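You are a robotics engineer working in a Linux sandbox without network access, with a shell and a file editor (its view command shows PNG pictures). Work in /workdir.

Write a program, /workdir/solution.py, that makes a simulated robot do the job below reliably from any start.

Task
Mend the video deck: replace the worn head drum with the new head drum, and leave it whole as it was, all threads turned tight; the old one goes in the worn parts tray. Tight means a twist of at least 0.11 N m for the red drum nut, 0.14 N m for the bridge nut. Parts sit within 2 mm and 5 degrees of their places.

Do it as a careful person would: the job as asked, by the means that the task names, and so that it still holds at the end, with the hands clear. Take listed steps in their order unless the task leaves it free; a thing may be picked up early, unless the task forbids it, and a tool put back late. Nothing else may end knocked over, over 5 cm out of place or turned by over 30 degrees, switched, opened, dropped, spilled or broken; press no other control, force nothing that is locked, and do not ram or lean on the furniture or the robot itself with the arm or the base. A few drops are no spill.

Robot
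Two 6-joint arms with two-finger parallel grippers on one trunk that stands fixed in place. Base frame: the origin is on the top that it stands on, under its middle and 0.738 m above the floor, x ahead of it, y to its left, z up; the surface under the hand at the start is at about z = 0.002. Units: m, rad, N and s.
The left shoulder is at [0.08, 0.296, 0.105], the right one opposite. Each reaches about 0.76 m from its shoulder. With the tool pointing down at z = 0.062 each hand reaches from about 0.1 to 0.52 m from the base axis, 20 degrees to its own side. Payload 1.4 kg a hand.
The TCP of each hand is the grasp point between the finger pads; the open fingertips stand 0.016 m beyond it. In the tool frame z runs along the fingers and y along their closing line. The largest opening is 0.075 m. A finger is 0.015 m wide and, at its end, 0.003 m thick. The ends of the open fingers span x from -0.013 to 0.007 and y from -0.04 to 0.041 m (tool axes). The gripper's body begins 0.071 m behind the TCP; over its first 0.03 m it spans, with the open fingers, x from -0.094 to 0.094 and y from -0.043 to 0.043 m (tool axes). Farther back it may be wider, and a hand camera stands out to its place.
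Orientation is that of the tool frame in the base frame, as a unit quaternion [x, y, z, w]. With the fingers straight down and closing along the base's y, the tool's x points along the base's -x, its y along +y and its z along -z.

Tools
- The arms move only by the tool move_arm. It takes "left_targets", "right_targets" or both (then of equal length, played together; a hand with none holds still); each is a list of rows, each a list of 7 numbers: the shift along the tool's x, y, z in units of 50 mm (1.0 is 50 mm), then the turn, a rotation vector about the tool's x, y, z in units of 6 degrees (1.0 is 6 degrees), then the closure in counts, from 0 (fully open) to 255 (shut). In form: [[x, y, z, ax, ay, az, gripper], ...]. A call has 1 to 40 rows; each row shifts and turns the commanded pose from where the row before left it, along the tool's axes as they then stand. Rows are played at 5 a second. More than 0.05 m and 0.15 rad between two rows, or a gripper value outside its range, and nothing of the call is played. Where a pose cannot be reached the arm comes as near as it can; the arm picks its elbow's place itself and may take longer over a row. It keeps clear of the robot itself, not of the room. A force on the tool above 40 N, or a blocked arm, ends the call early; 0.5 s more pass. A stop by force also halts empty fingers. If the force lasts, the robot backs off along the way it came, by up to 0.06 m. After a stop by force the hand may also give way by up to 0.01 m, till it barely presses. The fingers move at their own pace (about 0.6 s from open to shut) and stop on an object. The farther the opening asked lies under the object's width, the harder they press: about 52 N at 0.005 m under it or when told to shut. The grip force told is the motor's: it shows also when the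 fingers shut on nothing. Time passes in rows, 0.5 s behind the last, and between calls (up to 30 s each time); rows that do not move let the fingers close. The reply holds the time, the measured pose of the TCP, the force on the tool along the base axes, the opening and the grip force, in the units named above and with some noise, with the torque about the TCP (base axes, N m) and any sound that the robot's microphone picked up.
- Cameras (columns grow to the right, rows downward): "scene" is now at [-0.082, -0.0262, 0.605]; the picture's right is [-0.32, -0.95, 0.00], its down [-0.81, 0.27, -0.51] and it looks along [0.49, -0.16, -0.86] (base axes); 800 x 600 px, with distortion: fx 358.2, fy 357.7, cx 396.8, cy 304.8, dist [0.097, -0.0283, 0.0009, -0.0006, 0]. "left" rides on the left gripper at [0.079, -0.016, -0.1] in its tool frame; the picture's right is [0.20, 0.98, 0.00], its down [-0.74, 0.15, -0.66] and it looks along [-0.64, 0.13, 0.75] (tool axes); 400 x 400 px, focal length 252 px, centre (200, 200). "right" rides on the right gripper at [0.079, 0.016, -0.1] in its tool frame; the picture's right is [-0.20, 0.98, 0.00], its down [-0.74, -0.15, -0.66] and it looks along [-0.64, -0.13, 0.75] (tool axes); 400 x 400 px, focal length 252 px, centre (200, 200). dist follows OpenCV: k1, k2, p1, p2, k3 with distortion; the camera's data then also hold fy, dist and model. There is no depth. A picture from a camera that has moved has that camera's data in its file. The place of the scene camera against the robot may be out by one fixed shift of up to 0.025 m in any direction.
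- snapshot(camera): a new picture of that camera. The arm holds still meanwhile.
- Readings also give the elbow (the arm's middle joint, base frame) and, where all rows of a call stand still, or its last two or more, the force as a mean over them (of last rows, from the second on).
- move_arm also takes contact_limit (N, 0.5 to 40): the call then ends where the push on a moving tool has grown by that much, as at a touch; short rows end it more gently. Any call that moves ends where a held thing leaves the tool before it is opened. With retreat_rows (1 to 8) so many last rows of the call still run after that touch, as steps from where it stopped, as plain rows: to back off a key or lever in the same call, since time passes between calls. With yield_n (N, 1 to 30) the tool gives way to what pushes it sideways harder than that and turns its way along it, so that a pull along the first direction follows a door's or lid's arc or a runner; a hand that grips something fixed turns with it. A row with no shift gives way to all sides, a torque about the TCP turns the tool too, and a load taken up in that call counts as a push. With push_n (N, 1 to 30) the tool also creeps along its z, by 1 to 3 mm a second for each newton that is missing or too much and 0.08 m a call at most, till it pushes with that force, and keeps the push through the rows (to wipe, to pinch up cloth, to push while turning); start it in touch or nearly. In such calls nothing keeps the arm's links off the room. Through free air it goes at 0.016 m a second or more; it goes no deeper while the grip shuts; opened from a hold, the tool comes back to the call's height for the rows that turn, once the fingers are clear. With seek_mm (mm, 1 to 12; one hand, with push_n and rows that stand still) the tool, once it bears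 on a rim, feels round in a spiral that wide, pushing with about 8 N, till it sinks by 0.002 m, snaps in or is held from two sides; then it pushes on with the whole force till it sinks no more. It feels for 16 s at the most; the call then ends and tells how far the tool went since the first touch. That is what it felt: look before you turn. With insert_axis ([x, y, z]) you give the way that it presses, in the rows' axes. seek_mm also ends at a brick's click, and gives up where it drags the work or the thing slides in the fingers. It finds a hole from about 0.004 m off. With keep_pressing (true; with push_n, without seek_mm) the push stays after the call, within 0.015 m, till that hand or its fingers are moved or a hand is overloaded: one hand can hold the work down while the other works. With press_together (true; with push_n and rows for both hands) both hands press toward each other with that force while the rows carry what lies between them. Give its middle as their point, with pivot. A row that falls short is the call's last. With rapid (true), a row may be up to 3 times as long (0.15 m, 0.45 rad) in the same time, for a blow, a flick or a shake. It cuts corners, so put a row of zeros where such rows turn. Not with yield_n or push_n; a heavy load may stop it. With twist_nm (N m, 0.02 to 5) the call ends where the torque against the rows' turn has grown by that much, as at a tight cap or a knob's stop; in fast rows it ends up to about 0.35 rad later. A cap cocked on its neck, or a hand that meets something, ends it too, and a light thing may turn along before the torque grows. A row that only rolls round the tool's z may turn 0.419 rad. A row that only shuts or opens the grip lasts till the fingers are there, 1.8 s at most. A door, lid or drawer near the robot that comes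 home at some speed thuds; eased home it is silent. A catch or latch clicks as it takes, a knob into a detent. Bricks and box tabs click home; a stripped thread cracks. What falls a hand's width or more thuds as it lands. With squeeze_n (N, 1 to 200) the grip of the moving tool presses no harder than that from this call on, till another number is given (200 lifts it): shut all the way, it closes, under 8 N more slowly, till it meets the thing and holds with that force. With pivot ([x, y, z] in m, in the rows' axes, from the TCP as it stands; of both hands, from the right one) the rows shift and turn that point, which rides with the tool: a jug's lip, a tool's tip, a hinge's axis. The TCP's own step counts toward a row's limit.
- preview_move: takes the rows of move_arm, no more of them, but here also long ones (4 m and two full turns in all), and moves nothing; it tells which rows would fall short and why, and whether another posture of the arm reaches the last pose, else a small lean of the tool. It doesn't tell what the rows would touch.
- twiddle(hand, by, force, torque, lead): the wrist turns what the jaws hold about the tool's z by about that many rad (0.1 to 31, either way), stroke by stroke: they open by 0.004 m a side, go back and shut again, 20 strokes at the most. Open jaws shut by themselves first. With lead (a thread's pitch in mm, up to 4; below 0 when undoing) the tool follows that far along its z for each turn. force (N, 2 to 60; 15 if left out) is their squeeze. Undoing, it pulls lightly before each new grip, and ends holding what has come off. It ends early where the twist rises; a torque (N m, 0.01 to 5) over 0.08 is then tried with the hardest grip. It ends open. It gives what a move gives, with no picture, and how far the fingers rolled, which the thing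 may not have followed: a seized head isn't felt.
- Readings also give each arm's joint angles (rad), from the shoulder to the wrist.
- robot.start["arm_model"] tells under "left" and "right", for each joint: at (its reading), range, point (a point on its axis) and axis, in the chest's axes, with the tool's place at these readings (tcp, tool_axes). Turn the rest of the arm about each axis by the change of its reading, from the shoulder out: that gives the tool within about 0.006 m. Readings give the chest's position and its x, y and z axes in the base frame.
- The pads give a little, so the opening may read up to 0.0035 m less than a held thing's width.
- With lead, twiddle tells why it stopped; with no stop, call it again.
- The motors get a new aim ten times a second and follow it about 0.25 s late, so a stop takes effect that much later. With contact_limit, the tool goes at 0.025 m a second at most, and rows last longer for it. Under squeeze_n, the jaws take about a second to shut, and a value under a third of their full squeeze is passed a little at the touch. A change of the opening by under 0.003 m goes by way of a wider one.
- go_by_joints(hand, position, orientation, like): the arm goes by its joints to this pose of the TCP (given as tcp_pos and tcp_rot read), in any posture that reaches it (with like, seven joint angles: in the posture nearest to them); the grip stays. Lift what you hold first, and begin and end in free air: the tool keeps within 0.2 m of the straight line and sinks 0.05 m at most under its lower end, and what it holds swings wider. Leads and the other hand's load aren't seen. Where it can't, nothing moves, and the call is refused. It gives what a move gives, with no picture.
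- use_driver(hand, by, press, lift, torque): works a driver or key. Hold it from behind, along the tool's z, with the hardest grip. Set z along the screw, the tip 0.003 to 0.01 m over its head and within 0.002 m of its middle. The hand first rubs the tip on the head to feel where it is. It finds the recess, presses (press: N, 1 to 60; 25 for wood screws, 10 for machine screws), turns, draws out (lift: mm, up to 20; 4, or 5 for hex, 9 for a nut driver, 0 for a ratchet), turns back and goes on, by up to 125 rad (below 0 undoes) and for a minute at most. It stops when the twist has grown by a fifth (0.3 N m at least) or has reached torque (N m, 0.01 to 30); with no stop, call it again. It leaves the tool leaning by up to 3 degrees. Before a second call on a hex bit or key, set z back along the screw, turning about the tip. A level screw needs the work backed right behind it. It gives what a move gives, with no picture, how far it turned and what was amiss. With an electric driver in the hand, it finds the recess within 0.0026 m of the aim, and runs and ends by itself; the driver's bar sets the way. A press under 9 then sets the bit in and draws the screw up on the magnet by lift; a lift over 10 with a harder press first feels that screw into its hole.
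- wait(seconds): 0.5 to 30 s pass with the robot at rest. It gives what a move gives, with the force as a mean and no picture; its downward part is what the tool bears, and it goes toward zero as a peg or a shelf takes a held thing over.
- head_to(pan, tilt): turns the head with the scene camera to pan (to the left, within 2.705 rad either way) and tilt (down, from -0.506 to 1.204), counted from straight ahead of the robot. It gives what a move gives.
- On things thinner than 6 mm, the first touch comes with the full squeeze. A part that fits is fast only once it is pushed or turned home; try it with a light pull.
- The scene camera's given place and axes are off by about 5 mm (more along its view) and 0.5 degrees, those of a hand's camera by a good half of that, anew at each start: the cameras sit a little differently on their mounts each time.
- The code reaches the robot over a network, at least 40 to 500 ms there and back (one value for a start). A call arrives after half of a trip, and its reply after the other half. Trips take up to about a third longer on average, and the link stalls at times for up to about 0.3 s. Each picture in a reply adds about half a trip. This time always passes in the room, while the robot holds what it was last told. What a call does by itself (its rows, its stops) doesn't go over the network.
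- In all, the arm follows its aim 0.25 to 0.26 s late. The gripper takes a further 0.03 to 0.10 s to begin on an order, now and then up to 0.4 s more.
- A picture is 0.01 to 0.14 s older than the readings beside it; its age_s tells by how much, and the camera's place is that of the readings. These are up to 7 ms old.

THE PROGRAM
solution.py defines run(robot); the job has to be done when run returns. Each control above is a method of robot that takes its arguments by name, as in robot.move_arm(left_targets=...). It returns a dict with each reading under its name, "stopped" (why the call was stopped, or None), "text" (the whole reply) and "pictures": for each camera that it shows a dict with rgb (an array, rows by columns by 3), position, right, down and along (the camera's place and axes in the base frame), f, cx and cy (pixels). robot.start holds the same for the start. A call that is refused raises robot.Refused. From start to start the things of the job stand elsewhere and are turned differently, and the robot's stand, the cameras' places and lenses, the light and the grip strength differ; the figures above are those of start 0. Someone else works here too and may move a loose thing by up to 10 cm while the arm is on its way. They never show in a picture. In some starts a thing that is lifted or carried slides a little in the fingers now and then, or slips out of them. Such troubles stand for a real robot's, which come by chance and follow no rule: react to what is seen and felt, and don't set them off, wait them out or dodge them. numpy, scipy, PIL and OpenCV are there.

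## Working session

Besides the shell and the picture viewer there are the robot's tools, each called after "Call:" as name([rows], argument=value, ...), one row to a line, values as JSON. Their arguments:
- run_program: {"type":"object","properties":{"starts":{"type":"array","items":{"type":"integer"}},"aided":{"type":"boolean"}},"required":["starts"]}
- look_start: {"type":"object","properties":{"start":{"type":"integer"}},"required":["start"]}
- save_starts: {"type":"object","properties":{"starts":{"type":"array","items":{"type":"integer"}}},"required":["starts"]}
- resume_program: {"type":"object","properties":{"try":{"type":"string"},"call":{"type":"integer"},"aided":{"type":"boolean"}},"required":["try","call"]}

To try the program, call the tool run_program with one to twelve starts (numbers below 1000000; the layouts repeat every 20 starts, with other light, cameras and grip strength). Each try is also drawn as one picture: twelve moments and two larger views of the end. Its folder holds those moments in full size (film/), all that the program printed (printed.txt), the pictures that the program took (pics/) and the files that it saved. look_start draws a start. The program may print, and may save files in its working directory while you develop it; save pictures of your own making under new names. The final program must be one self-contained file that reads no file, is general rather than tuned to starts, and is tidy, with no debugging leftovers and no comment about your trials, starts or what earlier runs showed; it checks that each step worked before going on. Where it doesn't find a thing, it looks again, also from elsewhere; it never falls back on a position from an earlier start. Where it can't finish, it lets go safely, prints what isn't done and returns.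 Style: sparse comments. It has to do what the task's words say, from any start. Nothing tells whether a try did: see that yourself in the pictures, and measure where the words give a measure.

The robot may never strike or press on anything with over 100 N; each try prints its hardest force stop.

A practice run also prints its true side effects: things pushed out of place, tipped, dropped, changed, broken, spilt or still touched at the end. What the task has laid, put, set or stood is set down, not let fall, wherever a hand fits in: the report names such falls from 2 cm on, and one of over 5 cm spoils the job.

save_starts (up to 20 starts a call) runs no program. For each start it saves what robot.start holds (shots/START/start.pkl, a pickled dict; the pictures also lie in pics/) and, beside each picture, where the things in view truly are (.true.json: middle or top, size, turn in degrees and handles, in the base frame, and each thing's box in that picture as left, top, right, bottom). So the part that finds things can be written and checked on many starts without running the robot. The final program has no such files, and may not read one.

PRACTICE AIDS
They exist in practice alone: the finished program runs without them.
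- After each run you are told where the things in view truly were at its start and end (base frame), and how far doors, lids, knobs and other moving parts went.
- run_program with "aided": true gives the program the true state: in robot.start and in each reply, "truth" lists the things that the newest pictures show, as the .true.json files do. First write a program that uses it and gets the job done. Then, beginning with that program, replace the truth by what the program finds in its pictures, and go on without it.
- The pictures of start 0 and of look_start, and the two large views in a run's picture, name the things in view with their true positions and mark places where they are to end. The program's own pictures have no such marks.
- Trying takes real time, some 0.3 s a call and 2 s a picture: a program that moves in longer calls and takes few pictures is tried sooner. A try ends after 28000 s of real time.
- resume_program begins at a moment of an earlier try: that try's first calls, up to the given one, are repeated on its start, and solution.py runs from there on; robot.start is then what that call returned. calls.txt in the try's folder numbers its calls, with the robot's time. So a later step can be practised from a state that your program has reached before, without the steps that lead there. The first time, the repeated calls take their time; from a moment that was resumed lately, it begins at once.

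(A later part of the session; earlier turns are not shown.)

```bash
cd /workdir && cat src/b_arm.py
```

```text
# ---------------------------------------------------------------- the arm

class Chain:
    """The right arm's joints as the robot describes them."""

    def __init__(self, start):
        model, chest = start['arm_model']['right'], np.array(start['chest position'])
        self.joints = [k for k, (low, high) in enumerate(model['range']) if high > low]
        self.points = (np.array(model['point'])[self.joints] + chest) * 1000
        self.axes = unit(np.array(model['axis'])[self.joints])
        self.angles = np.array(model['at'])[self.joints]
        self.low, self.high = np.array(model['range'])[self.joints].T
        tool_axes = Rotation.from_matrix(np.array(model['tool_axes']).T).as_matrix()
        self.tool = frame(tool_axes, (np.array(model['tcp']) + chest) * 1000)

    def forward(self, angles):
        pose, axes, points = np.eye(4), [], []
        for axis, point, change in zip(self.axes, self.points, angles - self.angles):
            axes.append(pose[:3, :3] @ axis)
            points.append(apply(pose, point))
            pose = pose @ about(point, axis * change)
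        return pose @ self.tool, np.array(axes), np.array(points)

    def solve(self, pose):
        """Least margin to a joint limit (below 0: out of reach), and the joints' axes and points."""
        angles, bearing = self.angles.copy(), azimuth(pose[:3, 3])
        angles[[0, 5]] = np.radians([bearing, wrap(bearing - heading(pose))])
        for _ in range(20):
            tool, axes, points = self.forward(angles)
            error = np.r_[(pose[:3, 3] - tool[:3, 3]) / 300, rotvec(pose[:3, :3] @ tool[:3, :3].T)]
            if np.abs(error).max() < 1e-4:
                return min(*(angles - self.low), *(self.high - angles), angles[2] - 0.56), axes, points
            slope = np.c_[np.cross(axes, tool[:3, 3] - points) / 300, axes]
            step = np.linalg.solve(slope @ slope.T + 1e-4 * np.eye(6), slope @ error)
            angles += step * min(1, 0.5 / np.abs(step).max())
            angles[2] = max(angles[2], 0.2)
        return -1, axes, points


class Gauge:
    """Kalman filter over 6 joint offsets, 2 sags, the hand's mounting and the deck's x, y, z and yaw."""
    SPREAD = np.array([.015, .015, .02, .035, .035, .035, .003, .003, 2, 2, 2, .01, .01, .01, 15, 15, .7, .1])
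    DRIFT = np.r_[np.zeros(14), 0.1, 0.1, 0, 0.0005]
    CENTRE = np.array([0, 0, 50.0])

    def __init__(self, start):
        self.chain = Chain(start)
        self.state, self.cov = np.zeros(18), np.diag(self.SPREAD ** 2)
        self.state[7:10] = 0.004, 2, -0.7

    def bend(self, read, axes, points, state):
        offsets = state[:6].copy()
        places = np.array([points[1:3].mean(0), points[2:4].mean(0), points[4], apply(read, -90 * UP)])
        weights = np.outer([1.2, 0.9, 0.4, 0.8], -0.0098 * UP)
        for joint, usual in (1, 5), (2, 4):
            load = np.cross(places - points[joint], weights)[joint - 1:].sum(0) @ axes[joint]
            offsets[joint] += state[5 + joint] * (load - usual)
        error = np.eye(4)
        for axis, point, offset in zip(axes, points, offsets):
            error = error @ about(point, axis * offset)
        return error @ read @ twist(state[8:14])

    def true(self, read):
        return self.bend(read, *self.chain.solve(read)[1:], self.state)

    def aim(self, pose, rounds=3):
        """What must be commanded for the tool to be truly at pose."""
        read = pose
        for _ in range(rounds):
            read = read @ inv(self.true(read)) @ pose
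        return read

    def reaches(self, pose, margin=0.05):
        return self.chain.solve(self.aim(pose, 1))[0] > margin

    def deck(self, state=None):
        state = self.state if state is None else state
        return frame(rot(UP * state[17]), state[14:17])

    def place_deck(self, pose):
        for k, value in zip((14, 15, 17), (*pose[:2, 3], np.radians(heading(pose)))):
            self.cov[k] = self.cov[:, k] = 0
            self.state[k], self.cov[k, k] = value, self.SPREAD[k] ** 2

    def update(self, read, seen, cov):
        """Take in the deck's pose as seen from the tool; say no if the deck must have moved."""
        axes, points = self.chain.solve(read)[1:]
        centre = frame(place=self.CENTRE)

        def miss(state):
            return untwist(inv(self.bend(read, axes, points, state) @ seen @ centre) @ self.deck(state) @ centre)

        noise = cov + np.diag([0.4 ** 2] * 3 + [0.003 ** 2] * 3)
        prior, state = self.cov + np.diag(self.DRIFT ** 2), self.state
        for _ in range(3):
            error = miss(state)
            slope = np.array([(miss(state + d) - error) / d.sum() for d in np.diag(self.SPREAD * 1e-3)]).T
            scatter = slope @ prior @ slope.T + noise
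            gain = prior @ slope.T @ np.linalg.inv(scatter)
            news = error + slope @ (self.state - state)
            state = self.state - gain @ news
        if news @ np.linalg.solve(scatter, news) > 60:
            return False
        self.state, self.cov = state, prior - gain @ scatter @ gain.T
        return True


def blend(start, end, k):
    turn = rotvec(end[:3, :3] @ start[:3, :3].T)
    return frame(rot(turn * k) @ start[:3, :3], start[:3, 3] * (1 - k) + end[:3, 3] * k)


def between(start, end, step, angle):
    way = untwist(inv(start) @ end)
    count = int(np.ceil(max(1, np.linalg.norm(way[:3]) / step, np.linalg.norm(way[3:]) / angle)))
    return [blend(start, end, k) for k in np.linspace(0, 1, count + 1)[1:]]


def swivel(pose, centre, degrees, rise=0, step=18):
    parts = np.linspace(0, 1, int(abs(degrees) / step) + 2)[1:]
    return [shift(about(centre, UP * np.radians(degrees * k)) @ pose, UP * rise * k) for k in parts]


def closure_for(opening):
    return round(255 * (1 - opening / 75))


class Arm:
    """Moves the right hand to true poses and takes its pictures."""

    def __init__(self, robot):
        self.robot, self.reading = robot, robot.start
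        self.gauge = Gauge(robot.start)
        self.command, self.goal, self.trim = self.read, self.at, np.zeros(4)
        self.closure, self.squeeze, self.adrift = 0, SQUEEZE, False
        self.mount = self.camera = inv(self.read) @ View(robot.start['pictures']['right']).pose

    @property
    def read(self):
        turn = Rotation.from_quat(self.reading['right_tcp_rot']).as_matrix()
        return frame(turn, np.array(self.reading['right_tcp_pos']) * 1000)

    @property
    def at(self):
        return self.gauge.true(self.read)

    @property
    def width(self):
        return self.reading['right_opening'] * 1000

    @property
    def torque(self):
        return self.reading['right_wrist_torque'][2]

    def call(self, name, **arguments):
        try:
            reply = getattr(self.robot, name)(**arguments)
        except self.robot.Refused as refusal:
            raise Mishap(f'the robot refused: {refusal}') from refusal
        if 'right_tcp_pos' in reply:
            self.reading = reply
        return reply

    def play(self, commands, closures=None, **options):
        closures = closures or [self.closure] * len(commands)
        for first in range(0, len(commands), 40):
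            rows, command = [], self.command
            for target, closure in zip(commands[first:first + 40], closures[first:first + 40]):
                step = untwist(inv(command) @ target)
                step = np.r_[step[:3].round(1), step[3:].round(4)]  # as the robot rounds them
                command = command @ twist(step)
                rows.append([*(step[:3] / 50).tolist(), *np.degrees(step[3:] / 6).tolist(), closure])
            reply = self.call('move_arm', right_targets=rows, squeeze_n=self.squeeze, **options)
            self.command, self.closure = command, rows[-1][-1]
            if reply['stopped'] or 'out of reach' in reply['text']:
                self.command, self.goal, self.adrift = self.read, self.at, True
                raise Mishap(f"the arm stopped: {reply['stopped'] or 'out of reach'}")

    def aim(self, pose):
        turn = about(apply(pose, PINCH), UP * np.radians(self.trim[3]))
        return shift(self.gauge.aim(turn @ pose), self.trim[:3])

    def within_reach(self, pose):
        """The pose, leant outward as far as the arm needs to get there."""
        point = apply(pose, PINCH)
        axis = rz(azimuth(point)) @ [0, -1, 0]
        for lean in range(0, 61, 2):
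            leant = about(point, axis * np.radians(lean)) @ pose
            if self.gauge.reaches(leant, 0.04):
                return leant
        raise Mishap('a place is out of reach')

    def go(self, *poses, step=30):
        path = [self.command]
        for pose in map(self.within_reach, poses):
            path += between(path[-1], self.aim(pose), step, 0.12)
        self.goal = poses[-1]
        self.play(path[1:])

    def move(self, by, step=6):
        self.go(shift(self.goal, by), step=step)

    def travel(self, pose):
        """Rise, swing round the arm's axis above everything and come down on pose."""
        bearings = [azimuth(end[:3, 3]) for end in (self.goal, pose)]
        swings = [about(ARM_AXIS, UP * np.radians(bearing)) for bearing in bearings]
        first, last = inv(swings[0]) @ self.goal, inv(swings[1]) @ pose
        for end in first, last:
            end[0, 3], end[2, 3] = min(end[0, 3], ARM_AXIS[0] + 500), max(end[2, 3], SAFE_HEIGHT)
        count = max(len(between(first, last, 25, 0.1)), int(abs(bearings[1] - bearings[0]) / 4) + 1)
        path = between(self.goal, swings[0] @ first, 27, 1)
        for k in np.linspace(0, 1, count + 1)[1:]:
            path.append(about(ARM_AXIS, UP * np.radians(np.interp(k, (0, 1), bearings))) @ blend(first, last, k))
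        self.trim = np.zeros(4)
        self.go(*path, *between(path[-1], pose, 27, 1))

    def settle(self, tolerance=1.0):
        """Work off the lag of the soft joints in x, y, z and yaw."""
        for _ in range(6):
            at = self.at
            miss = np.r_[apply(self.goal, PINCH) - apply(at, PINCH), wrap(heading(self.goal) - heading(at))]
            if np.abs(miss * [1, 1, 0.7, 1]).max() < tolerance:
                break
            self.trim = np.clip(self.trim + 0.9 * miss, -14, 14)
            self.go(self.goal, step=4)

    def sink(self, depth):
        """Go down in short steps; say whether something held the hand up within depth."""
        heights = [self.at[2, 3]]
        while heights[0] - heights[-1] < depth:
            self.move(-3.5 * UP)
            heights.append(self.at[2, 3])
            if len(heights) > 3 and heights[-3] - heights[-1] < 1.5:
                return True
        return False

    def ease(self):
        """Stop pressing."""
        self.go(shift(self.goal, UP * (self.at[2, 3] - self.goal[2, 3] - 1)), step=4)

    def jaws(self, opening):
        self.play([self.command], [closure_for(opening)])

    def regain(self):
        """After a stop the commanded pose is unknown, so give the robot a known one."""
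        pose = self.read
        self.call('go_by_joints', hand='right', position=(pose[:3, 3] / 1000).tolist(),
                  orientation=Rotation.from_matrix(pose[:3, :3]).as_quat().tolist(),
                  like=list(self.reading['right_joint angles']))
        self.command, self.goal, self.adrift = pose, self.gauge.true(pose), False

    def picture(self):
        view = View(self.call('snapshot', camera='right')['pictures']['right'])
        view.read = view.pose @ inv(self.mount)
        view.tool = self.gauge.true(view.read)
        view.pose = view.tool @ self.camera
        return view

    def look(self):
        view = self.picture()
        for corners in finger_corners(self.width):
            inner, outer = view.pixels(apply(view.tool, corners[[-1, 0]]))
            pixels = view.pixels(apply(view.tool, corners))
            view.cover(np.vstack([pixels, 3 * inner - 2 * pixels[-2], 3 * outer - 2 * pixels[1]]))
        view.free[305:] = False
        return view

    def place_camera(self):
        """Find the camera's true seat on the hand from the fingers in its picture."""
        view = self.picture()
        fit = view.track(finger_model(self.width), view.pose @ inv(self.mount), [3] * 3 + [0.007] * 3,
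                         (12, 8, 5, 3, 2, 2), self.mount[:3, 3])
        if fit.share > 0.75:
            self.camera = inv(fit.pose) @ view.pose
        return fit.share > 0.75
```

```bash
cd /workdir && sed -n 1,480p src/c_job.py
```

```text
# ---------------------------------------------------------------- the job

LOOSE = [20, 20, 20, 0.1, 0.1, 0.1]
STANDBY = hand(polar(-92, 215, 165), -92, 10)
TABLE = [place for place in lattice(500, 100) + [400, -250, 0] if 130 < radius(place) < 730 and place[0] > 50]
HEAD_AIMS = (-0.55, 0.9), (-0.15, 0.9), (-0.95, 0.8)
LOOKOUTS = [hand(polar(bearing, distance, 210), bearing) for bearing, distance in
            ((-8, 420), (-30, 420), (-28, 225), (-55, 225), (0, 255), (28, 255), (55, 255))]
MAP_CORNER, MAP_STEP = np.array([60.0, -780.0, 0.0]), 3
MAP = MAP_CORNER + MAP_STEP * np.dstack([*np.indices((160, 200)), np.zeros((160, 200))])


class Thing:
    """Something that lies loose. It looks the same when turned by period degrees (0: by any)."""
    threaded = seated = False

    def __init__(self, name, model, period):
        self.name, self.model, self.period = name, model, period
        self.turns = np.arange(0, period, 200 / model[0].size.max()) if period else [0]
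        self.stances = [frame(place=UP * height) for height in (0, 10)]
        self.pose = self.anchor = None

    def spread(self, side, height):
        """Prior for a fit. A nut is too small to show its tilt or its distance well."""
        if self.threaded:
            return [side, side, height, 0.005, 0.005, 1e-4]
        return [4, 4, 4, 0.06, 0.06, 0.1 if self.period else 1e-4]


class Part(Thing):
    """A part of the deck, which goes over a stud or spindle that ends at height tip."""

    def __init__(self, name, model, period, seat, tip, hold, opening, torque=None):
        super().__init__(name, model, period)
        self.seat, self.entry, self.hold = frame(place=seat), tip - seat[2], np.array(hold, float)
        self.width, self.opening = 2 * model[0].size.min(), opening
        self.torque, self.threaded, self.seated = torque, torque is not None, True
        self.bearing = self.swing = self.lean = self.grasp = None


def hand_points(opening):
    corners = np.array(finger_corners(opening))
    fingers = np.vstack([*corners, *(corners[:, 1:] + corners[:, :-1]) / 2])
    return np.vstack([fingers, [(x, y, -71) for x in (-60, 0, 50, 94) for y in (-43, 0, 43)]])


class Job:
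    def __init__(self, robot):
        self.arm = Arm(robot)
        self.nuts = [Part(f'{end} bridge nut', bridge_nut_model(), 0, (x, 25, 103), 111, (0, 0, 11), 37, 0.14)
                     for end, x in (('first', -64), ('second', 64))]
        self.bridge = Part('bridge', bridge_model(), 180, (0, 25, 91), 111, (-8, 0, 8), 48)
        self.drum_nut = Part('drum nut', drum_nut_model(), 0, (0, 25, 76), 84, (0, 0, 11), 39, 0.11)
        self.rotor = Part('rotor', rotor_model(), 40, (0, 25, 66), 84, (0, 0, 8.5), 58)
        self.worn, self.new = (Part(f'{age} head drum', drum_model(), 0, (0, 25, 44), 84, (0, 0, 10), 75)
                               for age in ('worn', 'new'))
        self.new.seated = False
        for part in self.rotor, self.worn, self.new:
            part.stances += [frame(rot(rz(way) @ [0.25, 0, 0]), 8 * UP) for way in range(0, 360, 60)]
        self.tray = Thing('tray', tray_model(), 90)
        self.covers = [*self.nuts, self.bridge, self.drum_nut, self.rotor]
        self.parts = [*self.covers, self.worn, self.new]
        self.carried = self.held = self.gripped = None
        self.scene_shift, self.room, self.deck_known = np.zeros(3), None, False

    def steps(self):
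        yield 'find the deck, the tray and the new head drum', self.prepare
        for part in self.covers:
            yield f'take off the {part.name}', partial(self.set_aside, part)
        yield 'put the worn head drum in the tray', self.discard
        for part in [self.new, *self.covers[::-1]]:
            yield f'fit the {part.name}', partial(self.refit, part)
        yield 'check the work', self.review

    @property
    def deck(self):
        return self.arm.gauge.deck()

    # ------------------------------------------------------------ the deck

    def stack(self, tinted=(), skip=None):
        """The deck's model with the parts that are on it."""
        return deck_model() + [solid.placed(part.seat, part in tinted) for part in self.parts
                               if part.seated and part is not skip for solid in part.model]

    def overview(self, aim):
        self.arm.travel(STANDBY)
        self.arm.call('head_to', pan=aim[0], tilt=aim[1])
        view = View(self.arm.call('snapshot', camera='scene')['pictures']['scene'])
        view.pose = shift(view.pose, self.scene_shift)
        return view

    def find_deck(self):
        """Find the deck from above, then gauge the arm against it from several sides."""
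        model = self.stack(tinted=[self.bridge, *self.nuts])
        places = [place for place in TABLE if radius(place) < 520 and abs(azimuth(place)) < 65]
        for aim in HEAD_AIMS:
            view = self.overview(aim)
            tiles = view.search(model, 0, range(0, 360, 10), places)[:4]
            starts = [view.match(model, pose, 12, range(-6, 7, 2))[1] for _, pose in tiles]
            fit = max((view.track(model, start, [5, 5, 15, 0.005, 0.005, 0.05], (4, 3, 2)) for start in starts),
                      key=lambda fit: fit.share)
            if fit.share > 0.45:
                break
        else:
            raise Mishap('the deck is not in sight')
        self.arm.gauge.place_deck(fit.pose)
        self.deck_known = False
        centre = fit.pose[:3, 3] * [1, 1, 0]
        bearing = azimuth(centre)
        for out, aside, height, yaw, lean in [(-50, 0, 175, 0, 5), (-10, 30, 150, -70, 10), (40, 10, 152, 0, 22),
                                              (0, -40, 145, 70, 10), (-60, 0, 200, 0, 20), (-100, 0, 145, 0, 0)]:
            point = centre + rz(bearing) @ [max(out, 215 - radius(centre)), aside, height]
            approach = self.arm.go if self.deck_known else self.arm.travel
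            approach(hand(point, bearing + yaw, lean))
            self.watch_deck(self.look(), model=model)
        self.scene_shift = self.scene_shift + self.deck[:3, 3] - fit.pose[:3, 3]
        for part in self.parts:
            self.plan(part)

    def watch_deck(self, view, part=None, model=None):
        """Correct the gauge by this picture; return the deck's pose as it shows at the part's seat."""
        gauge, model = self.arm.gauge, model or self.stack()
        fit = view.track(model, self.deck, LOOSE, (5, 3, 2, 2), gauge.CENTRE)
        if fit.share < 0.65:
            start = view.match(model, self.deck, 60, range(-12, 13, 3))[1]
            fit = view.track(model, start, LOOSE, (10, 6, 4, 3, 2, 2), gauge.CENTRE)
        self.deck_known = fit.share > 0.5
        if not self.deck_known:
            raise Mishap('the deck is not where it was')
        seen = inv(view.tool) @ fit.pose
        if not gauge.update(view.read, seen, fit.cov):
            gauge.place_deck(fit.pose)
            gauge.update(view.read, seen, fit.cov)
        view.tool = gauge.true(view.read)
        view.pose = view.tool @ self.arm.camera
        if part is None:
            return self.deck
        seat = part.seat[:3, 3]
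        local = view.track(model, self.deck, [2, 2, 1, 0.003, 0.003, 0.005], (4, 2, 2), seat).pose
        return level(local @ frame(place=seat), apply(local, seat)[2]) @ frame(place=-seat)

    def plan(self, part):
        """Choose the widest swing and the least lean with which the arm can work at the part's seat."""
        seat = self.deck @ part.seat
        bearing = azimuth(seat[:3, 3])
        if not part.threaded:
            bearing += (heading(self.deck) - bearing + 90) % 180 - 90
        point = seat[:3, 3] + rz(bearing) @ part.hold
        for swing in (60, 45, 35) if part.threaded else (0,):
            for lean in range(0, 21, 3):
                if all(self.arm.gauge.reaches(hand(point + UP * lift, bearing + k * swing, lean))
                       for lift in (part.entry + 4, 0) for k in (0, -1, 1)):
                    part.bearing, part.swing, part.lean = bearing, swing, lean
                    part.grasp = inv(seat) @ hand(point, bearing, lean)
                    return
        raise Mishap(f'the seat of the {part.name} is out of reach')

    def sight_seated(self, part, lift=0):
        """The part's pose on its stud or spindle, and its height over its seat."""
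        view = self.look()
        seat = self.watch_deck(view, part) @ part.seat
        fits = [view.track(part.model, shift(seat, UP * lift) @ frame(rz(turn)), part.spread(0.3, 4), (8, 5, 3, 2))
                for turn in (range(-16, 17, 8) if part is self.rotor else [0])]
        fit = max(fits, key=lambda fit: fit.share)
        if fit.share < 0.5 or apart(fit.pose, seat) > 4:
            part.seated, part.pose, part.anchor = False, level(seat, 0), None
            raise Mishap(f'the {part.name} is not on its seat')
        return fit.pose, fit.pose[2, 3] - seat[2, 3]

    # ------------------------------------------------------------ loose things

    def look(self):
        view = self.arm.look()
        if self.carried:
            self.check_grip(view)
            view.cover_thing(self.carried.model, view.tool @ self.held)
        return view

    def sight(self, view, thing, guess):
        """Fit a loose thing round a guess, flat or else propped up on something."""
        fit = view.track(thing.model, guess, thing.spread(5, 0.3), (9, 5, 3, 2))
        if fit.share < 0.8:
            starts = [view.match(thing.model, guess, 20)[1]]
            for stance in thing.stances:
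                starts.append(view.match(thing.model, level(guess, 0) @ stance, 60, thing.turns)[1])
            fit = max([fit] + [view.track(thing.model, start, thing.spread(5, 6), (8, 5, 3, 2)) for start in starts],
                      key=lambda fit: fit.share)
        if fit.share < 0.6 or self.is_other(thing, fit.pose):
            return False
        thing.pose, thing.anchor = fit.pose, (view.read, inv(view.tool) @ fit.pose)
        return True

    def is_other(self, thing, pose):
        """Whether something of the same look is known to be there."""
        for twins in self.nuts, (self.worn, self.new):
            for twin in twins:
                if thing in twins and twin is not thing and twin is not self.carried:
                    there = self.deck @ twin.seat if twin.seated else twin.pose
                    if there is not None and apart(there, pose) < 0.7 * twin.width:
                        return True
        return False

    def candidates(self, view, thing, places):
        """Likely places in a wide picture. Drawings have paper round them, real things the table."""
        found = []
        for _, start in view.search(thing.model, 4, thing.turns, places)[:8]:
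            fit = view.track(thing.model, start, thing.spread(5, 6), (4, 3, 2))
            if (fit.share > 0.58 and radius(fit.pose[:3, 3]) < 720 and not self.is_other(thing, fit.pose)
                    and view.saturation(apply(start, thing.model[0].ring()[0] * 1.5)) > 0.17
                    and all(apart(start, other.pose) > 40 for other in found)):
                found.append(Fit(start, fit.share, None))
        return [fit.pose for fit in sorted(found, key=lambda fit: -fit.share)[:2]]

    def guesses(self, thing):
        if thing.anchor:
            pose = self.arm.gauge.true(thing.anchor[0]) @ thing.anchor[1]
            thing.pose = level(pose, pose[2, 3]) if thing.threaded else pose
        if thing.pose is not None:
            last = thing.pose
            yield last
            self.hover(last, 170)
            yield from self.candidates(self.look(), thing, last[:3, 3] + lattice(100, 100))
        yield from self.candidates(self.overview(HEAD_AIMS[0]), thing, TABLE)
        for lookout in LOOKOUTS:
            self.arm.travel(lookout)
            yield from self.candidates(self.look(), thing, TABLE)
        for aim in HEAD_AIMS[1:]:
            yield from self.candidates(self.overview(aim), thing, TABLE)

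    def hover(self, pose, height):
        """Go where the hand's camera sees a place from steeply above."""
        bearing, distance = azimuth(pose[:3, 3]), radius(pose[:3, 3])
        if distance > 480:
            tool = hand(polar(bearing, min(distance - 30, 490), max(height, 110)), bearing + 90)
        else:
            tool = hand(polar(bearing, max(distance, 215), height), bearing)
        while self.gap(apply(tool, hand_points(75))).min() < 25:
            tool = shift(tool, 10 * UP)
        self.arm.travel(tool)

    def locate(self, thing):
        for guess in self.guesses(thing):
            self.hover(guess, 110 if thing is self.tray else 75)
            if self.sight(self.look(), thing, guess):
                return
        raise Mishap(f'the {thing.name} is not in sight')

    def gap(self, points, skip=None):
        """Distance of points from the deck and from the loose things."""
        things = [(self.stack(), self.deck)]
        things += [(thing.model[:2], thing.pose) for thing in [self.tray, *self.parts]
                   if thing.pose is not None and not thing.seated and thing not in (skip, self.carried)]
        return np.min([solid.gap(apply(inv(pose), points)) for model, pose in things for solid in model], 0)

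    def map_table(self):
        """Note how far each point beside the deck is from anything but bare table."""
        seen, rough = np.zeros((2, *MAP.shape[:2]), bool)
        for lookout in LOOKOUTS[2:4]:
            self.arm.travel(lookout)
            view = self.arm.look()
            pixels = view.pixels(MAP)
            seen |= view.sample(view.free, pixels)
            rough |= view.sample(np.linalg.norm(view.contrast(), axis=2), pixels) > 0.33
        patches = cv2.connectedComponents((seen & ~rough).astype(np.uint8), connectivity=4)[1]
        at_the_arm = patches[(radius(MAP) < 260) & (np.abs(azimuth(MAP) + 30) < 25) & (patches > 0)]
        self.room = MAP_STEP * cv2.distanceTransform(np.isin(patches, at_the_arm).astype(np.uint8), cv2.DIST_L2, 5)

    def room_at(self, points):
        cells = np.rint((points - MAP_CORNER) / MAP_STEP).astype(int)[..., :2].clip(0, np.subtract(self.room.shape, 1))
        return np.minimum(self.room[cells[..., 0], cells[..., 1]], self.gap(points * [1, 1, 0]) - 16)

    def choose_spot(self, part):
        """A bare place near the deck where the carried part can be laid and taken up again."""
        spots = MAP[::3, ::3].reshape(-1, 3)
        spots = spots[(np.abs(radius(spots) - 330) < 110) & (self.room_at(spots) > part.width / 2 + 10)]
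        flat = frame(rz(-heading(inv(self.held))))
        steep = np.radians(max(0, 180 - tilt(inv(self.held)) - 42))
        flat = shift(frame(rot([0, steep, 0])) @ flat, UP * np.sin(steep) * part.width / 2)
        for spot in spots[np.argsort(np.linalg.norm(spots - self.deck[:3, 3], axis=1) + 0.5 * radius(spots))]:
            for turn in 0, 30, -30, 60, -60:
                pose = frame(rz(azimuth(spot) + turn), spot + UP) @ flat
                tool = pose @ inv(self.held)
                points = apply(tool, hand_points(part.opening))
                low = np.vstack([apply(pose, part.model[0].hull()), points[points[:, 2] < 22]])
                if (self.room_at(low).min() > 9 and self.gap(points).min() > 15 and self.arm.gauge.reaches(tool)
                        and self.arm.gauge.reaches(hand(spot + 30 * UP, azimuth(spot) + turn, part.lean))
                        and radius(points).min() > 115):
                    return pose
        raise Mishap(f'there is no room for the {part.name}')

    def choose_grasp(self, part):
        """Turn and extra lean for taking a loose part: reachable, clear and as upright as can be."""
        options = []
        for turn in range(0, 360, part.period or 15):
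            pose = part.pose @ frame(rz(turn))
            askew = abs(wrap(heading(pose @ part.grasp) - azimuth(pose[:3, 3])))
            for lean in range(0, 61, 3) if askew < 100 else ():
                grasp = part.grasp @ about(PINCH, [0, -np.radians(lean), 0])
                if self.arm.gauge.reaches(pose @ grasp, 0.08):
                    points = apply(pose @ grasp, hand_points(part.opening))
                    gap = min(self.gap(points, part).min(), points[:, 2].min() + 8, radius(points).min() - 100)
                    options.append((lean + askew / 20 + 5 * max(0, 8 - gap), turn, lean, pose, grasp))
                    break
        if not options:
            raise Mishap(f'the {part.name} is out of reach')
        return min(options)[2:]

    # ------------------------------------------------------------ taking and laying down

    def close_on(self, part, pose):
        self.arm.jaws(0)
        if abs(self.arm.width + 0.7 - part.width) > 2.5:
            raise Mishap(f'the fingers missed the {part.name}')
        self.carry(part, pose)

    def carry(self, part, pose):
        self.gripped = inv(self.arm.at) @ pose
        self.gripped[1, 3] = 0
        self.carried, self.held, part.seated, part.anchor = part, self.gripped, False, None
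        view = self.arm.look()
        fit = view.track(part.model, view.tool @ self.gripped, part.spread(2, 0.35))
        if fit.share > 0.6:
            self.held = self.gripped = inv(view.tool) @ fit.pose

    def check_grip(self, view):
        """See how the carried part lies in the fingers now."""
        part = self.carried
        if self.arm.width < part.width - 5:
            raise Mishap(f'the {part.name} slipped out')
        fits = [view.track(part.model, view.tool @ self.gripped, part.spread(0.4, 3), (9, 5, 3, 2))]
        if fits[0].share < 0.75:
            for angle in np.radians(range(-20, 21, 10)):
                start = view.match(part.model, view.tool @ about(PINCH, [0, angle, 0]) @ self.gripped, 10)[1]
                fits.append(view.track(part.model, start, part.spread(4, 4)))
        fit = max(fits, key=lambda fit: fit.share)
        if fit.share > 0.6:
            self.held = inv(view.tool) @ fit.pose
        return fit.share > 0.6

    def release(self):
        part, self.carried = self.carried, None
        self.arm.jaws(part.opening)

    def strays(self, part):
        """Look at a loose part again; return how far it is from where it was thought to be."""
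        before = part.pose
        if not self.sight(self.look(), part, before):
            raise Mishap(f'the {part.name} has been moved')
        return np.abs(untwist(inv(before) @ part.pose) * [1, 1, 1, 40, 40, 40]).max()

    def pick(self, part):
        """Take a loose part; return the extra lean that this needed."""
        arm = self.arm
        arm.jaws(75)
        self.locate(part)
        for _ in range(4):
            lean, part.pose, grasp = self.choose_grasp(part)
            arm.jaws(part.opening)
            arm.travel(shift(part.pose @ grasp, 32 * UP))
            if lean > 20 or self.strays(part) < 6:
                break
        else:
            raise Mishap(f'the {part.name} does not lie still')
        for _ in range(3):
            arm.go(part.pose @ grasp, step=6)
            arm.settle()
            if lean <= 20 and self.strays(part) > 9:
                raise Mishap(f'the {part.name} has been moved')
            if np.linalg.norm(apply(arm.at, PINCH) - apply(part.pose @ grasp, PINCH)) < 1.8:
                break
        self.close_on(part, part.pose)
        arm.move(30 * UP, step=8)
        self.look()
        return lean

    def set_down(self, part, pose):
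        arm = self.arm
        landed = arm.sink(arm.at[2, 3] - (pose @ inv(self.held))[2, 3] + 12)
        arm.ease()
        rests = arm.at @ self.held
        if not landed or abs(rests[2, 3] - pose[2, 3]) > 8:
            self.room[np.linalg.norm(MAP - pose[:3, 3], axis=2) < 60] = 0
            raise Mishap(f'the {part.name} found no footing')
        part.pose = level(rests, rests[2, 3] - np.sin(np.radians(tilt(pose))) * part.width / 2)
        self.release()
        arm.move(30 * UP, step=10)
        if tilt(pose) < 1 and not self.sight(self.look(), part, part.pose):
            raise Mishap(f'the {part.name} is not where it was laid')

    def park(self, part):
        pose = self.choose_spot(part)
        self.arm.travel(shift(pose @ inv(self.held), 16 * UP))
        self.look()
        self.set_down(part, pose)

    # ------------------------------------------------------------ work at the deck

    def close_in(self, part, turn=0, lift=0):
        """Bring the open fingers round a part on the deck; return its pose and height over its seat."""
        arm, grasp = self.arm, frame(rz(turn)) @ part.grasp
        arm.jaws(part.opening)
        tool = shift(self.deck @ part.seat @ grasp, UP * (lift + 20))
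        if apart(arm.goal, tool) > 10:
            arm.travel(shift(tool, UP * (SAFE_HEIGHT - tool[2, 3])))
            tool = shift(self.watch_deck(self.look(), part) @ part.seat @ grasp, UP * (lift + 20))
        arm.go(tool, step=15)
        pose, height = self.sight_seated(part, lift)
        arm.go(level(pose, pose[2, 3]) @ frame(rz(heading(self.deck @ part.seat) - heading(pose))) @ grasp, step=6)
        arm.settle()
        return pose, height

    def strokes(self, nut, sense, count, short=0):
        """Take a new grip and turn the nut, count times; sense 1 undoes it, -1 does it up."""
        arm, poses, closures = self.arm, [self.arm.goal], []
        arm.trim[[0, 1, 3]] = 0
        for _ in range(count):
            centre = apply(poses[-1], PINCH)
            back = swivel(poses[-1], centre, wrap(nut.bearing - heading(poses[-1])) - sense * nut.swing)
            degrees = sense * (2 * nut.swing - short)
            forth = swivel(back[-1], centre, degrees, PITCH * degrees / 360)
            poses += [poses[-1], *back, back[-1], back[-1], *forth, forth[-1]]
            closures += [closure_for(nut.opening)] * (len(back) + 2) + [255] * (len(forth) + 2)
        arm.goal = poses[-1]
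        arm.play([arm.aim(pose) for pose in poses[1:]], closures, rapid=True)
        if count and abs(arm.width + 0.7 - nut.width) > 2.5:
            raise Mishap(f'the fingers missed the {nut.name}')

    def comes_away(self):
        """Pull lightly and say whether the hand rises."""
        arm = self.arm
        goal, height = arm.goal, arm.at[2, 3]
        arm.go(shift(goal, UP * (height - goal[2, 3] + 10)), step=5)
        if arm.at[2, 3] - height > 3:
            return True
        arm.go(goal, step=5)
        return False

    def unscrew(self, nut):
        pose, height = self.close_in(nut, -nut.swing)
        stroke = PITCH * nut.swing / 180
        self.strokes(nut, 1, max(0, int((THREAD_LENGTH - 1 - max(height, 0)) / stroke)))
        for _ in range(int(3 / stroke)):
            self.strokes(nut, 1, 1)
            on_tip = inv(self.arm.at) @ level(pose, pose[2, 3] - height + THREAD_LENGTH)
            if self.comes_away():
                return self.carry(nut, self.arm.at @ on_tip @ frame(rz(nut.swing)))
        raise Mishap(f'the {nut.name} does not come off')

    def draw_off(self, part):
        """Lift the carried part clear of its stud or spindle, unless it is stuck there."""
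        arm = self.arm
        while (arm.at @ self.held)[2, 3] < part.seat[2, 3] + part.entry + 4:
            arm.move(7 * UP)
            if arm.goal[2, 3] - arm.at[2, 3] > 16:
                arm.ease()
                part.seated = True
                self.release()
                raise Mishap(f'the {part.name} is stuck')

    def take(self, part):
        if self.carried is part:
            return
        if not part.seated:
            self.pick(part)
            return
        if part.threaded:
            self.unscrew(part)
        else:
            pose, _ = self.close_in(part)
            if part is self.rotor:
                turn = frame(rz(heading(pose) - heading(self.deck @ part.seat)))
                part.seat, part.grasp = part.seat @ turn, inv(turn) @ part.grasp
            self.close_on(part, pose)
        self.draw_off(part)

    def align(self, part, lift):
        """Bring the carried part's hole over its stud or spindle; return the seat's pose."""
        arm = self.arm
        for attempt in range(5):
```

```bash
cd /workdir && sed -n 481,1100p src/c_job.py
```

```text
            view = arm.look()
            if not self.check_grip(view):
                self.park(part)
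                raise Mishap(f'the {part.name} lies askew in the fingers')
            view.cover_thing(part.model, view.tool @ self.held)
            seat = self.watch_deck(view, part) @ part.seat @ frame(rz(part.swing))
            miss = untwist(inv(shift(seat, UP * lift)) @ arm.at @ self.held)
            if attempt == 4 or np.abs(miss * [1, 1, 0.25, 0, 0, 64 * (part is self.bridge)]).max() < 0.55:
                return seat
            arm.go(shift(seat, UP * lift) @ inv(self.held), step=8)
            arm.settle(0.35)

    def stir(self, reach):
        goal = self.arm.goal
        spiral = [rz(45 * k) @ [reach * min(1, k / 8), 0, 0] for k in range(1, 17)]
        self.arm.go(*[shift(goal, offset) for offset in spiral], goal)

    def insert(self, part):
        """Lower the carried part over its stud or spindle until it is seated or its thread has taken."""
        arm = self.arm
        tool = self.deck @ part.seat @ frame(rz(part.swing)) @ inv(self.held)
        arm.travel(shift(tool, UP * max(SAFE_HEIGHT - 10 - tool[2, 3], part.entry + 12)))
        seat = self.align(part, part.entry + 3)
        for reach in 0, 2.5, 4:
            if reach:
                self.stir(reach)
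            arm.sink((arm.at @ self.held)[2, 3] - seat[2, 3] + 4)
            if part.threaded:
                centre = (arm.at @ self.held)[:3, 3]
                arm.go(*swivel(arm.goal, centre, -2 * part.swing, step=6.5))
                if not self.comes_away():
                    break
                arm.go(*swivel(shift(arm.goal, 4 * UP), centre, 2 * part.swing, step=6.5))
                seat = self.align(part, part.entry + 3)
                arm.sink(part.entry + 3)
            elif (arm.at @ self.held)[2, 3] - seat[2, 3] < 2:
                arm.move(-4 * UP)
                break
        else:
            raise Mishap(f'the {part.name} does not go on')
        arm.ease()
        part.seated = True
        self.release()

    def turn_in(self, degrees):
        """Turn the hand the way that a nut is done up; return the twist against it."""
        arm = self.arm
        arm.go(*swivel(arm.goal, apply(arm.goal, PINCH), -degrees, step=6.5))
        return arm.torque

    def tighten(self, nut):
        """Run the nut down, then feel for its seat in short turns, as slipping fingers soon roll off it."""
        _, height = self.close_in(nut, nut.swing, THREAD_LENGTH / 2)
        idle = np.mean([self.turn_in(4) for _ in range(3)])
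        stroke = PITCH * nut.swing / 180
        self.strokes(nut, -1, max(0, int((min(height, THREAD_LENGTH) - 0.7) / stroke)))
        for _ in range(int(3.5 / stroke)):
            left, twists = 2 * nut.swing - 20, []
            self.strokes(nut, -1, 1, short=left)
            twist = self.arm.torque - idle
            while left > 0 and len(twists) < 6:
                degrees = min(left, 4 if twist > 0.08 else 25)
                left, twist = left - degrees, self.turn_in(degrees) - idle
                twists = twists + [twist] if twist > 0.08 else []
                if len(twists) > 2 and np.median(twists) > nut.torque + 0.03:
                    return self.arm.jaws(nut.opening)
        raise Mishap(f'the {nut.name} does not get tight')

    def check_seated(self, part):
        arm = self.arm
        arm.move(22 * UP, step=10)
        pose, height = self.sight_seated(part)
        if abs(height) > 2 or tilt(pose) > 4:
            self.take(part)
            raise Mishap(f'the {part.name} was not down on its seat')

    # ------------------------------------------------------------ the steps

    def prepare(self):
        arm = self.arm
        for bearing in -42, -32, -52:
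            arm.travel(hand(polar(bearing, 225, 75), bearing, -10))
            if arm.place_camera():
                break
        else:
            raise Mishap("the hand's camera does not show the fingers")
        self.find_deck()
        self.map_table()
        self.locate(self.new)
        self.locate(self.tray)

    def set_aside(self, part):
        self.take(part)
        self.park(part)

    def discard(self):
        arm, drum, tray = self.arm, self.worn, self.tray
        self.take(drum)
        self.locate(tray)
        for _ in range(3):
            centre = tray.pose[:3, 3]
            bearing = azimuth(centre)
            yaw = bearing + (heading(tray.pose) - bearing + 45) % 90 - 45
            point = centre + rz(yaw) @ [np.clip(215 - radius(centre), 0, 18), 0, 4]
            pose = frame(rz(yaw - heading(inv(self.held))), point)
            arm.go(shift(pose @ inv(self.held), 50 * UP))
            if not self.sight(self.look(), tray, tray.pose):
                break
            if np.linalg.norm(tray.pose[:3, 3] - centre) < 4:
                arm.move(-34 * UP, step=12)
                return self.set_down(drum, pose)
        raise Mishap('the tray has been moved')

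    def refit(self, part):
        if not part.seated:
            if self.carried is not part and self.pick(part) > 6:
                self.park(part)
                self.pick(part)
            self.insert(part)
        if part.threaded:
            self.tighten(part)
        self.check_seated(part)

    def review(self):
        if self.carried is self.worn:
            self.discard()
        self.arm.jaws(75)
        self.locate(self.tray)
        self.locate(self.worn)
        if np.abs((inv(self.tray.pose) @ self.worn.pose)[:2, 3]).max() > 33:
            self.discard()
        self.arm.travel(STANDBY)

    # ------------------------------------------------------------ when things go wrong

    def recover(self):
        """Get the hand up into free air and take stock of what it still holds."""
        arm, part = self.arm, self.carried
        arm.call('wait', seconds=1)
        if part and arm.width < part.width - 5:
            last = arm.at @ self.held
            part.seated = apart(last, self.deck @ part.seat) < 5
            part.pose, self.carried = level(last, 1), None
        if not self.carried:
            arm.jaws(min(75, arm.width + 14))
        elif apart(arm.at @ self.held, self.deck @ part.seat) < 15:
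            self.draw_off(part)
        arm.move(25 * UP, step=10)
        arm.travel(shift(arm.goal, UP * max(0, SAFE_HEIGHT - arm.goal[2, 3])))
        if arm.adrift:
            arm.regain()
        if self.room is not None and not self.deck_known:
            self.find_deck()

    def attempt(self, step, tries=6):
        """Do a step, with fresh goes after mishaps; return the last mishap if it will not work."""
        mishap = None
        for _ in range(tries):
            try:
                if mishap:
                    self.recover()
                return step()
            except Mishap as error:
                mishap = error
        return mishap

    def withdraw(self):
        self.recover()
        if self.carried:
            self.park(self.carried)
        self.arm.travel(STANDBY)


def run(robot):
    job = Job(robot)
    steps = list(job.steps())
    for done, (_, step) in enumerate(steps):
        mishap = job.attempt(step)
        if mishap:
            job.attempt(job.withdraw, tries=3)
            print(f'Stopped because {mishap}. Not done:', '; '.join(name for name, _ in steps[done:]))
            return
    print('The new head drum is in, the deck is whole and the worn drum is in the tray.')
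```

```bash
cd /workdir && cat src/dev.py && cat sm.py && cat tl.py && cat pv.py && cat ed.py && ls runs
```

```text
# ================================================================ practice-only tracing
import pickle, sys, time, traceback, functools
np.set_printoptions(precision=1, suppress=True, linewidth=200)
LOG = []; J = [None]; CALLS = [0]; DEPTH = [0]
def pp(T): return f'{T[:3,3]} {Rotation.from_matrix(T[:3,:3]).as_euler("xyz",degrees=True)}'
def say(*a): print(' ' * DEPTH[0] + ' '.join(map(str, a)))
_call = Arm.call
def call(self, name, **k):
    CALLS[0] += 1; r = _call(self, name, **k)
    for l in r['text'].split('\n'):
        if l and not l.startswith(('left_', 'right_', 'time_s', 'chest', 'head', 'right joints allow', 'taken')): say('>>', l[:260])
    if name == 'snapshot':
        j = J[0]; LOG.append(dict(call=CALLS[0], cam=k['camera'], pic=r['pictures'][k['camera']], state=self.gauge.state.copy(), mount=self.mount, camera=self.camera, width=self.width, held=j.held, carried=j.carried and j.carried.name, truth=r.get('truth')))
        say(f'[pic {len(LOG)-1} call {CALLS[0]}]')
    return r
Arm.call = call
_play = Arm.play
def play(self, commands, closures=None, **o):
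    try: _play(self, commands, closures, **o)
    finally:
        r = self.reading; at = self.at; D = self.gauge.deck()
        say(f"c{CALLS[0]} t{r['time_s']} n{len(commands)} deck{apply(inv(D) @ at, PINCH)} h{heading(at):.1f} l{180-tilt(at):.1f} lag{self.read[:3,3]-self.command[:3,3]}{np.degrees(rotvec(self.read[:3,:3] @ self.command[:3,:3].T))} F{r['right_ft_force']} Mz{self.torque} w{self.width:.1f}")
Arm.play = play
def trace(cls, name, after=None):
    f = getattr(cls, name)
    @functools.wraps(f)
    def g(self, *a, **k):
        say(name, *[x.name for x in a if isinstance(x, Thing)], *[round(x, 1) for x in a if isinstance(x, (int, float))]) if not after else None
        DEPTH[0] += 1
        try: r = f(self, *a, **k)
        except Mishap as e:
            if not hasattr(e, 'said'): e.said = 1; say('!! MISHAP', e, 'call', CALLS[0])
            raise
        finally: DEPTH[0] -= 1
        if after: say(name, after(self, r, *a, **k))
        return r
    setattr(cls, name, g)
for n in 'find_deck locate pick set_down park close_in unscrew draw_off align stir insert tighten check_seated recover map_table overview'.split(): trace(Job, n)
SH = []
_track = View.track
def track(self, *a, **k):
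    f = _track(self, *a, **k); SH.append(round(f.share, 2)); return f
View.track = track
def shares():
    s = list(map(float, SH[-9:])); SH.clear(); return s
trace(Job, 'watch_deck', lambda j, r, v, part=None, model=None: f'{shares()} deck {j.deck[:3,3]} {heading(j.deck):.2f} res {(r @ part.seat)[:3,3]-(j.deck @ part.seat)[:3,3] if part else ""} {heading(r)-heading(j.deck):.2f}')
trace(Job, 'sight', lambda j, r, v, t, g: f'{t.name} {r} {shares()} guess {g[:3,3]} -> {pp(t.pose) if r else ""}')
trace(Job, 'sight_seated', lambda j, r, p, *a: f'{p.name} {shares()} h {r[1]:.2f} {pp(inv(j.deck @ p.seat) @ r[0])}')
trace(Job, 'check_grip', lambda j, r, v: f'{r} {shares()} {pp(j.held)}')
trace(Job, 'carry', lambda j, r, p, pose: f'{p.name} {shares()} {pp(j.held)}')
trace(Job, 'plan', lambda j, r, p: f'{p.name} {p.bearing:.0f} {p.swing} {p.lean}')
trace(Job, 'choose_spot', lambda j, r, p: pp(r))
trace(Job, 'choose_grasp', lambda j, r, p: f'{r[0]} {pp(r[1] @ r[2])}')
trace(Job, 'candidates', lambda j, r, v, t, pl: f'{t.name} {[p[:3,3] for p in r]}')
trace(Job, 'comes_away', lambda j, r: r)
trace(Arm, 'place_camera', lambda a, r: f'{r} {shares()} {a.camera[:3,3]}')
_update = Gauge.update
def update(self, *a):
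    r = _update(self, *a)
    if not r: say('!! gauge update rejected')
    return r
Gauge.update = update
def keep(job, k):
    robot = job.arm.robot; job.arm.robot = None
    pickle.dump((dict(vars(job), arm=None, nuts=None, covers=None, parts=None, carried=None, bridge=None, drum_nut=None, rotor=None, worn=None, new=None, tray=None),
                 {a: b for a, b in vars(job.arm).items() if a != 'gauge'}, {a: b for a, b in vars(job.arm.gauge).items() if a != 'chain'}, vars(job.arm.gauge.chain),
                 [{a: b for a, b in vars(t).items() if a not in ('model', 'turns', 'hold', 'opening')} for t in job.parts + [job.tray]], CALLS[0]), open(f'step{k}.pkl', 'wb'))
    job.arm.robot = robot
def revive(robot, path):
    d, arm, gauge, chain, things, CALLS[0] = pickle.load(open(path, 'rb'))
    init = Arm.__init__; Arm.__init__ = lambda s, r: None; job = Job(robot); Arm.__init__ = init
    vars(job).update({a: b for a, b in d.items() if b is not None}); vars(job.arm).update(arm); job.arm.robot = robot
    job.arm.gauge = Gauge.__new__(Gauge); vars(job.arm.gauge).update(gauge); job.arm.gauge.chain = Chain.__new__(Chain); vars(job.arm.gauge.chain).update(chain)
    for t, v in zip(job.parts + [job.tray], things): vars(t).update(v)
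    return job
def run(robot):
    real = sys.stdout; sys.stdout = open('out.txt', 'w', buffering=1); t0 = time.time()
    try:
        job = J[0] = revive(robot, f'/workdir/runs/{RESUME[0]}/step{RESUME[1]}.pkl') if RESUME else Job(robot)
        for k, (name, step) in enumerate(job.steps()):
            if RESUME and k < RESUME[1] or k in SKIP: continue
            if k >= LAST: break
            print(f'=== STEP {k} {name} call {CALLS[0]} t {job.arm.reading["time_s"]} real {time.time()-t0:.0f}'); keep(job, k)
            mishap = job.attempt(step, TRIES)
            if mishap:
                print('=== GAVE UP', mishap); print('GAVE UP in', name, mishap, file=real); break
        else: print('all steps done', file=real)
        if 'extra' in globals(): extra(job)
        print(f'=== END call {CALLS[0]} t {job.arm.reading["time_s"]} real {time.time()-t0:.0f}')
    except Exception:
        traceback.print_exc(file=sys.stdout); print(traceback.format_exc()[-400:], file=real)
    finally:
        pickle.dump(LOG, open('log.pkl', 'wb')); sys.stdout.flush()
        print('mishaps:', [l.strip()[10:] for l in open('out.txt') if 'MISHAP' in l], file=real); sys.stdout = real
import sys,re
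run=sys.argv[1];a,b=int(sys.argv[2]),int(sys.argv[3]);mode=sys.argv[4] if len(sys.argv)>4 else ''
step=-1;lines=[]
for l in open(f'runs/{run}/out.txt'):
    l=l.rstrip()
    m=re.match(r'=== STEP (\d+)',l)
    if m: step=int(m[1])
    if not a<=step<=b or re.match(r'\s*\[pic',l) and 'p' not in mode: continue
    l=re.sub(r'\]\[[^\]]*\] F',r'] F',l);l=re.sub(r'(?<=\S) +',' ',l);l=re.sub(r' t[\d.]+ n',' n',l);l=l.replace('[ ','[').replace(' ]',']')
    if 'f' not in mode: l=re.sub(r' F\[[^\]]*\]','',l)
    lines.append(l[:170])
ind=lambda l:len(l)-len(l.lstrip())
isc=lambda l:re.match(r'\s*c\d+ ',l)
for i,l in enumerate(lines):
    nx=lines[i+1] if i+1<len(lines) else ''
    if isc(l) and 'a' not in mode and isc(nx) and ind(nx)==ind(l) and (ind(l)>1 or 'c' in mode): continue
    if 'k' in mode and (isc(l) or 'watch_deck' in l): continue
    print(l)
from main import *
import pickle,json,glob,time
np.set_printoptions(precision=2,suppress=True,linewidth=200)
class R: pass
def job(start=0):
    r=R();r.start=pickle.load(open(f'shots/{start%20}/start.pkl','rb'));return Job(r)
def load(run): return pickle.load(open(f'/workdir/runs/{run}/log.pkl','rb'))
def truth(s):
    t=json.load(open(f'shots/{s%20}/pics/000_scene.true.json'));t=t if isinstance(t,list) else t['things']
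    return {x['name']:(np.array(x['centre'])*1000,x) for x in t if 'centre' in x}
def lv(j,e):
    if e['cam']=='scene': return View(e['pic'])
    a=j.arm;a.gauge.state=e['state'].copy();a.mount=e['mount'];a.camera=e['camera'];a.reading=dict(a.reading,right_opening=e['width']/1000)
    a.call=lambda *x,**k:{'pictures':{'right':e['pic']}}
    return a.look()
def grid(ims,n):
    ims=list(ims)+[0*ims[0]]*(-len(ims)%n);return np.vstack([np.hstack(ims[i:i+n]) for i in range(0,len(ims),n)])
def draw(view,items,k=2):
    im=cv2.resize(np.ascontiguousarray(view.image[...,::-1]).astype(np.uint8),None,fx=k,fy=k,interpolation=cv2.INTER_CUBIC)
    for model,pose in items:
        e,px,n=view.project(model,pose)
        for p,f in zip(px,view.sample(view.free,px)):
            if np.abs(p).max()<5000: cv2.circle(im,tuple(np.rint((p+.5)*k-.5).astype(int).tolist()),1,(255,0,255) if f else (255,255,0),-1)
    return im
from tl import *
import sys
run=sys.argv[1];s=int(run.split('start')[1]);j=job(s);L=load(run);ims=[]
for k in map(int,sys.argv[2:]):
    im=np.ascontiguousarray(L[k]['pic']['rgb'][...,::-1]).copy()
    if im.shape[0]!=400: im=cv2.resize(im[:,100:700],(400,400))
    cv2.putText(im,str(k),(5,390),0,.7,(0,255,255),2);ims.append(im)
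cv2.imwrite('v/a.png',grid(ims,min(4,len(ims))))
def sub(p,*pairs):
    p='/workdir/src/'+p;s=open(p).read()
    for a,b in pairs:
        assert s.count(a)==1,(a,s.count(a))
        s=s.replace(a,b)
    open(p,'w').write(s)
def span(p,a,b,new):
    p='/workdir/src/'+p;s=open(p).read();assert s.count(a)==1,a
    i=s.index(a);k=s.index(b,i+1);open(p,'w').write(s[:i]+new+s[k:])
002_start1
003_start0
004_start0
005_start0
006_start0
007_start0
008_start14
008_start21
008_start3
008_start30
008_start7
008_start8
009_start14
009_start21
009_start23
009_start8
010_start0
010_start21
011_start0
012_start0
013_start0
013_start21
014_start0
015_start0
016_start0
016_start1
016_start2
016_start3
017_start0
017_start1
017_start2
017_start3
018_start1
018_start4
018_start5
018_start6
```

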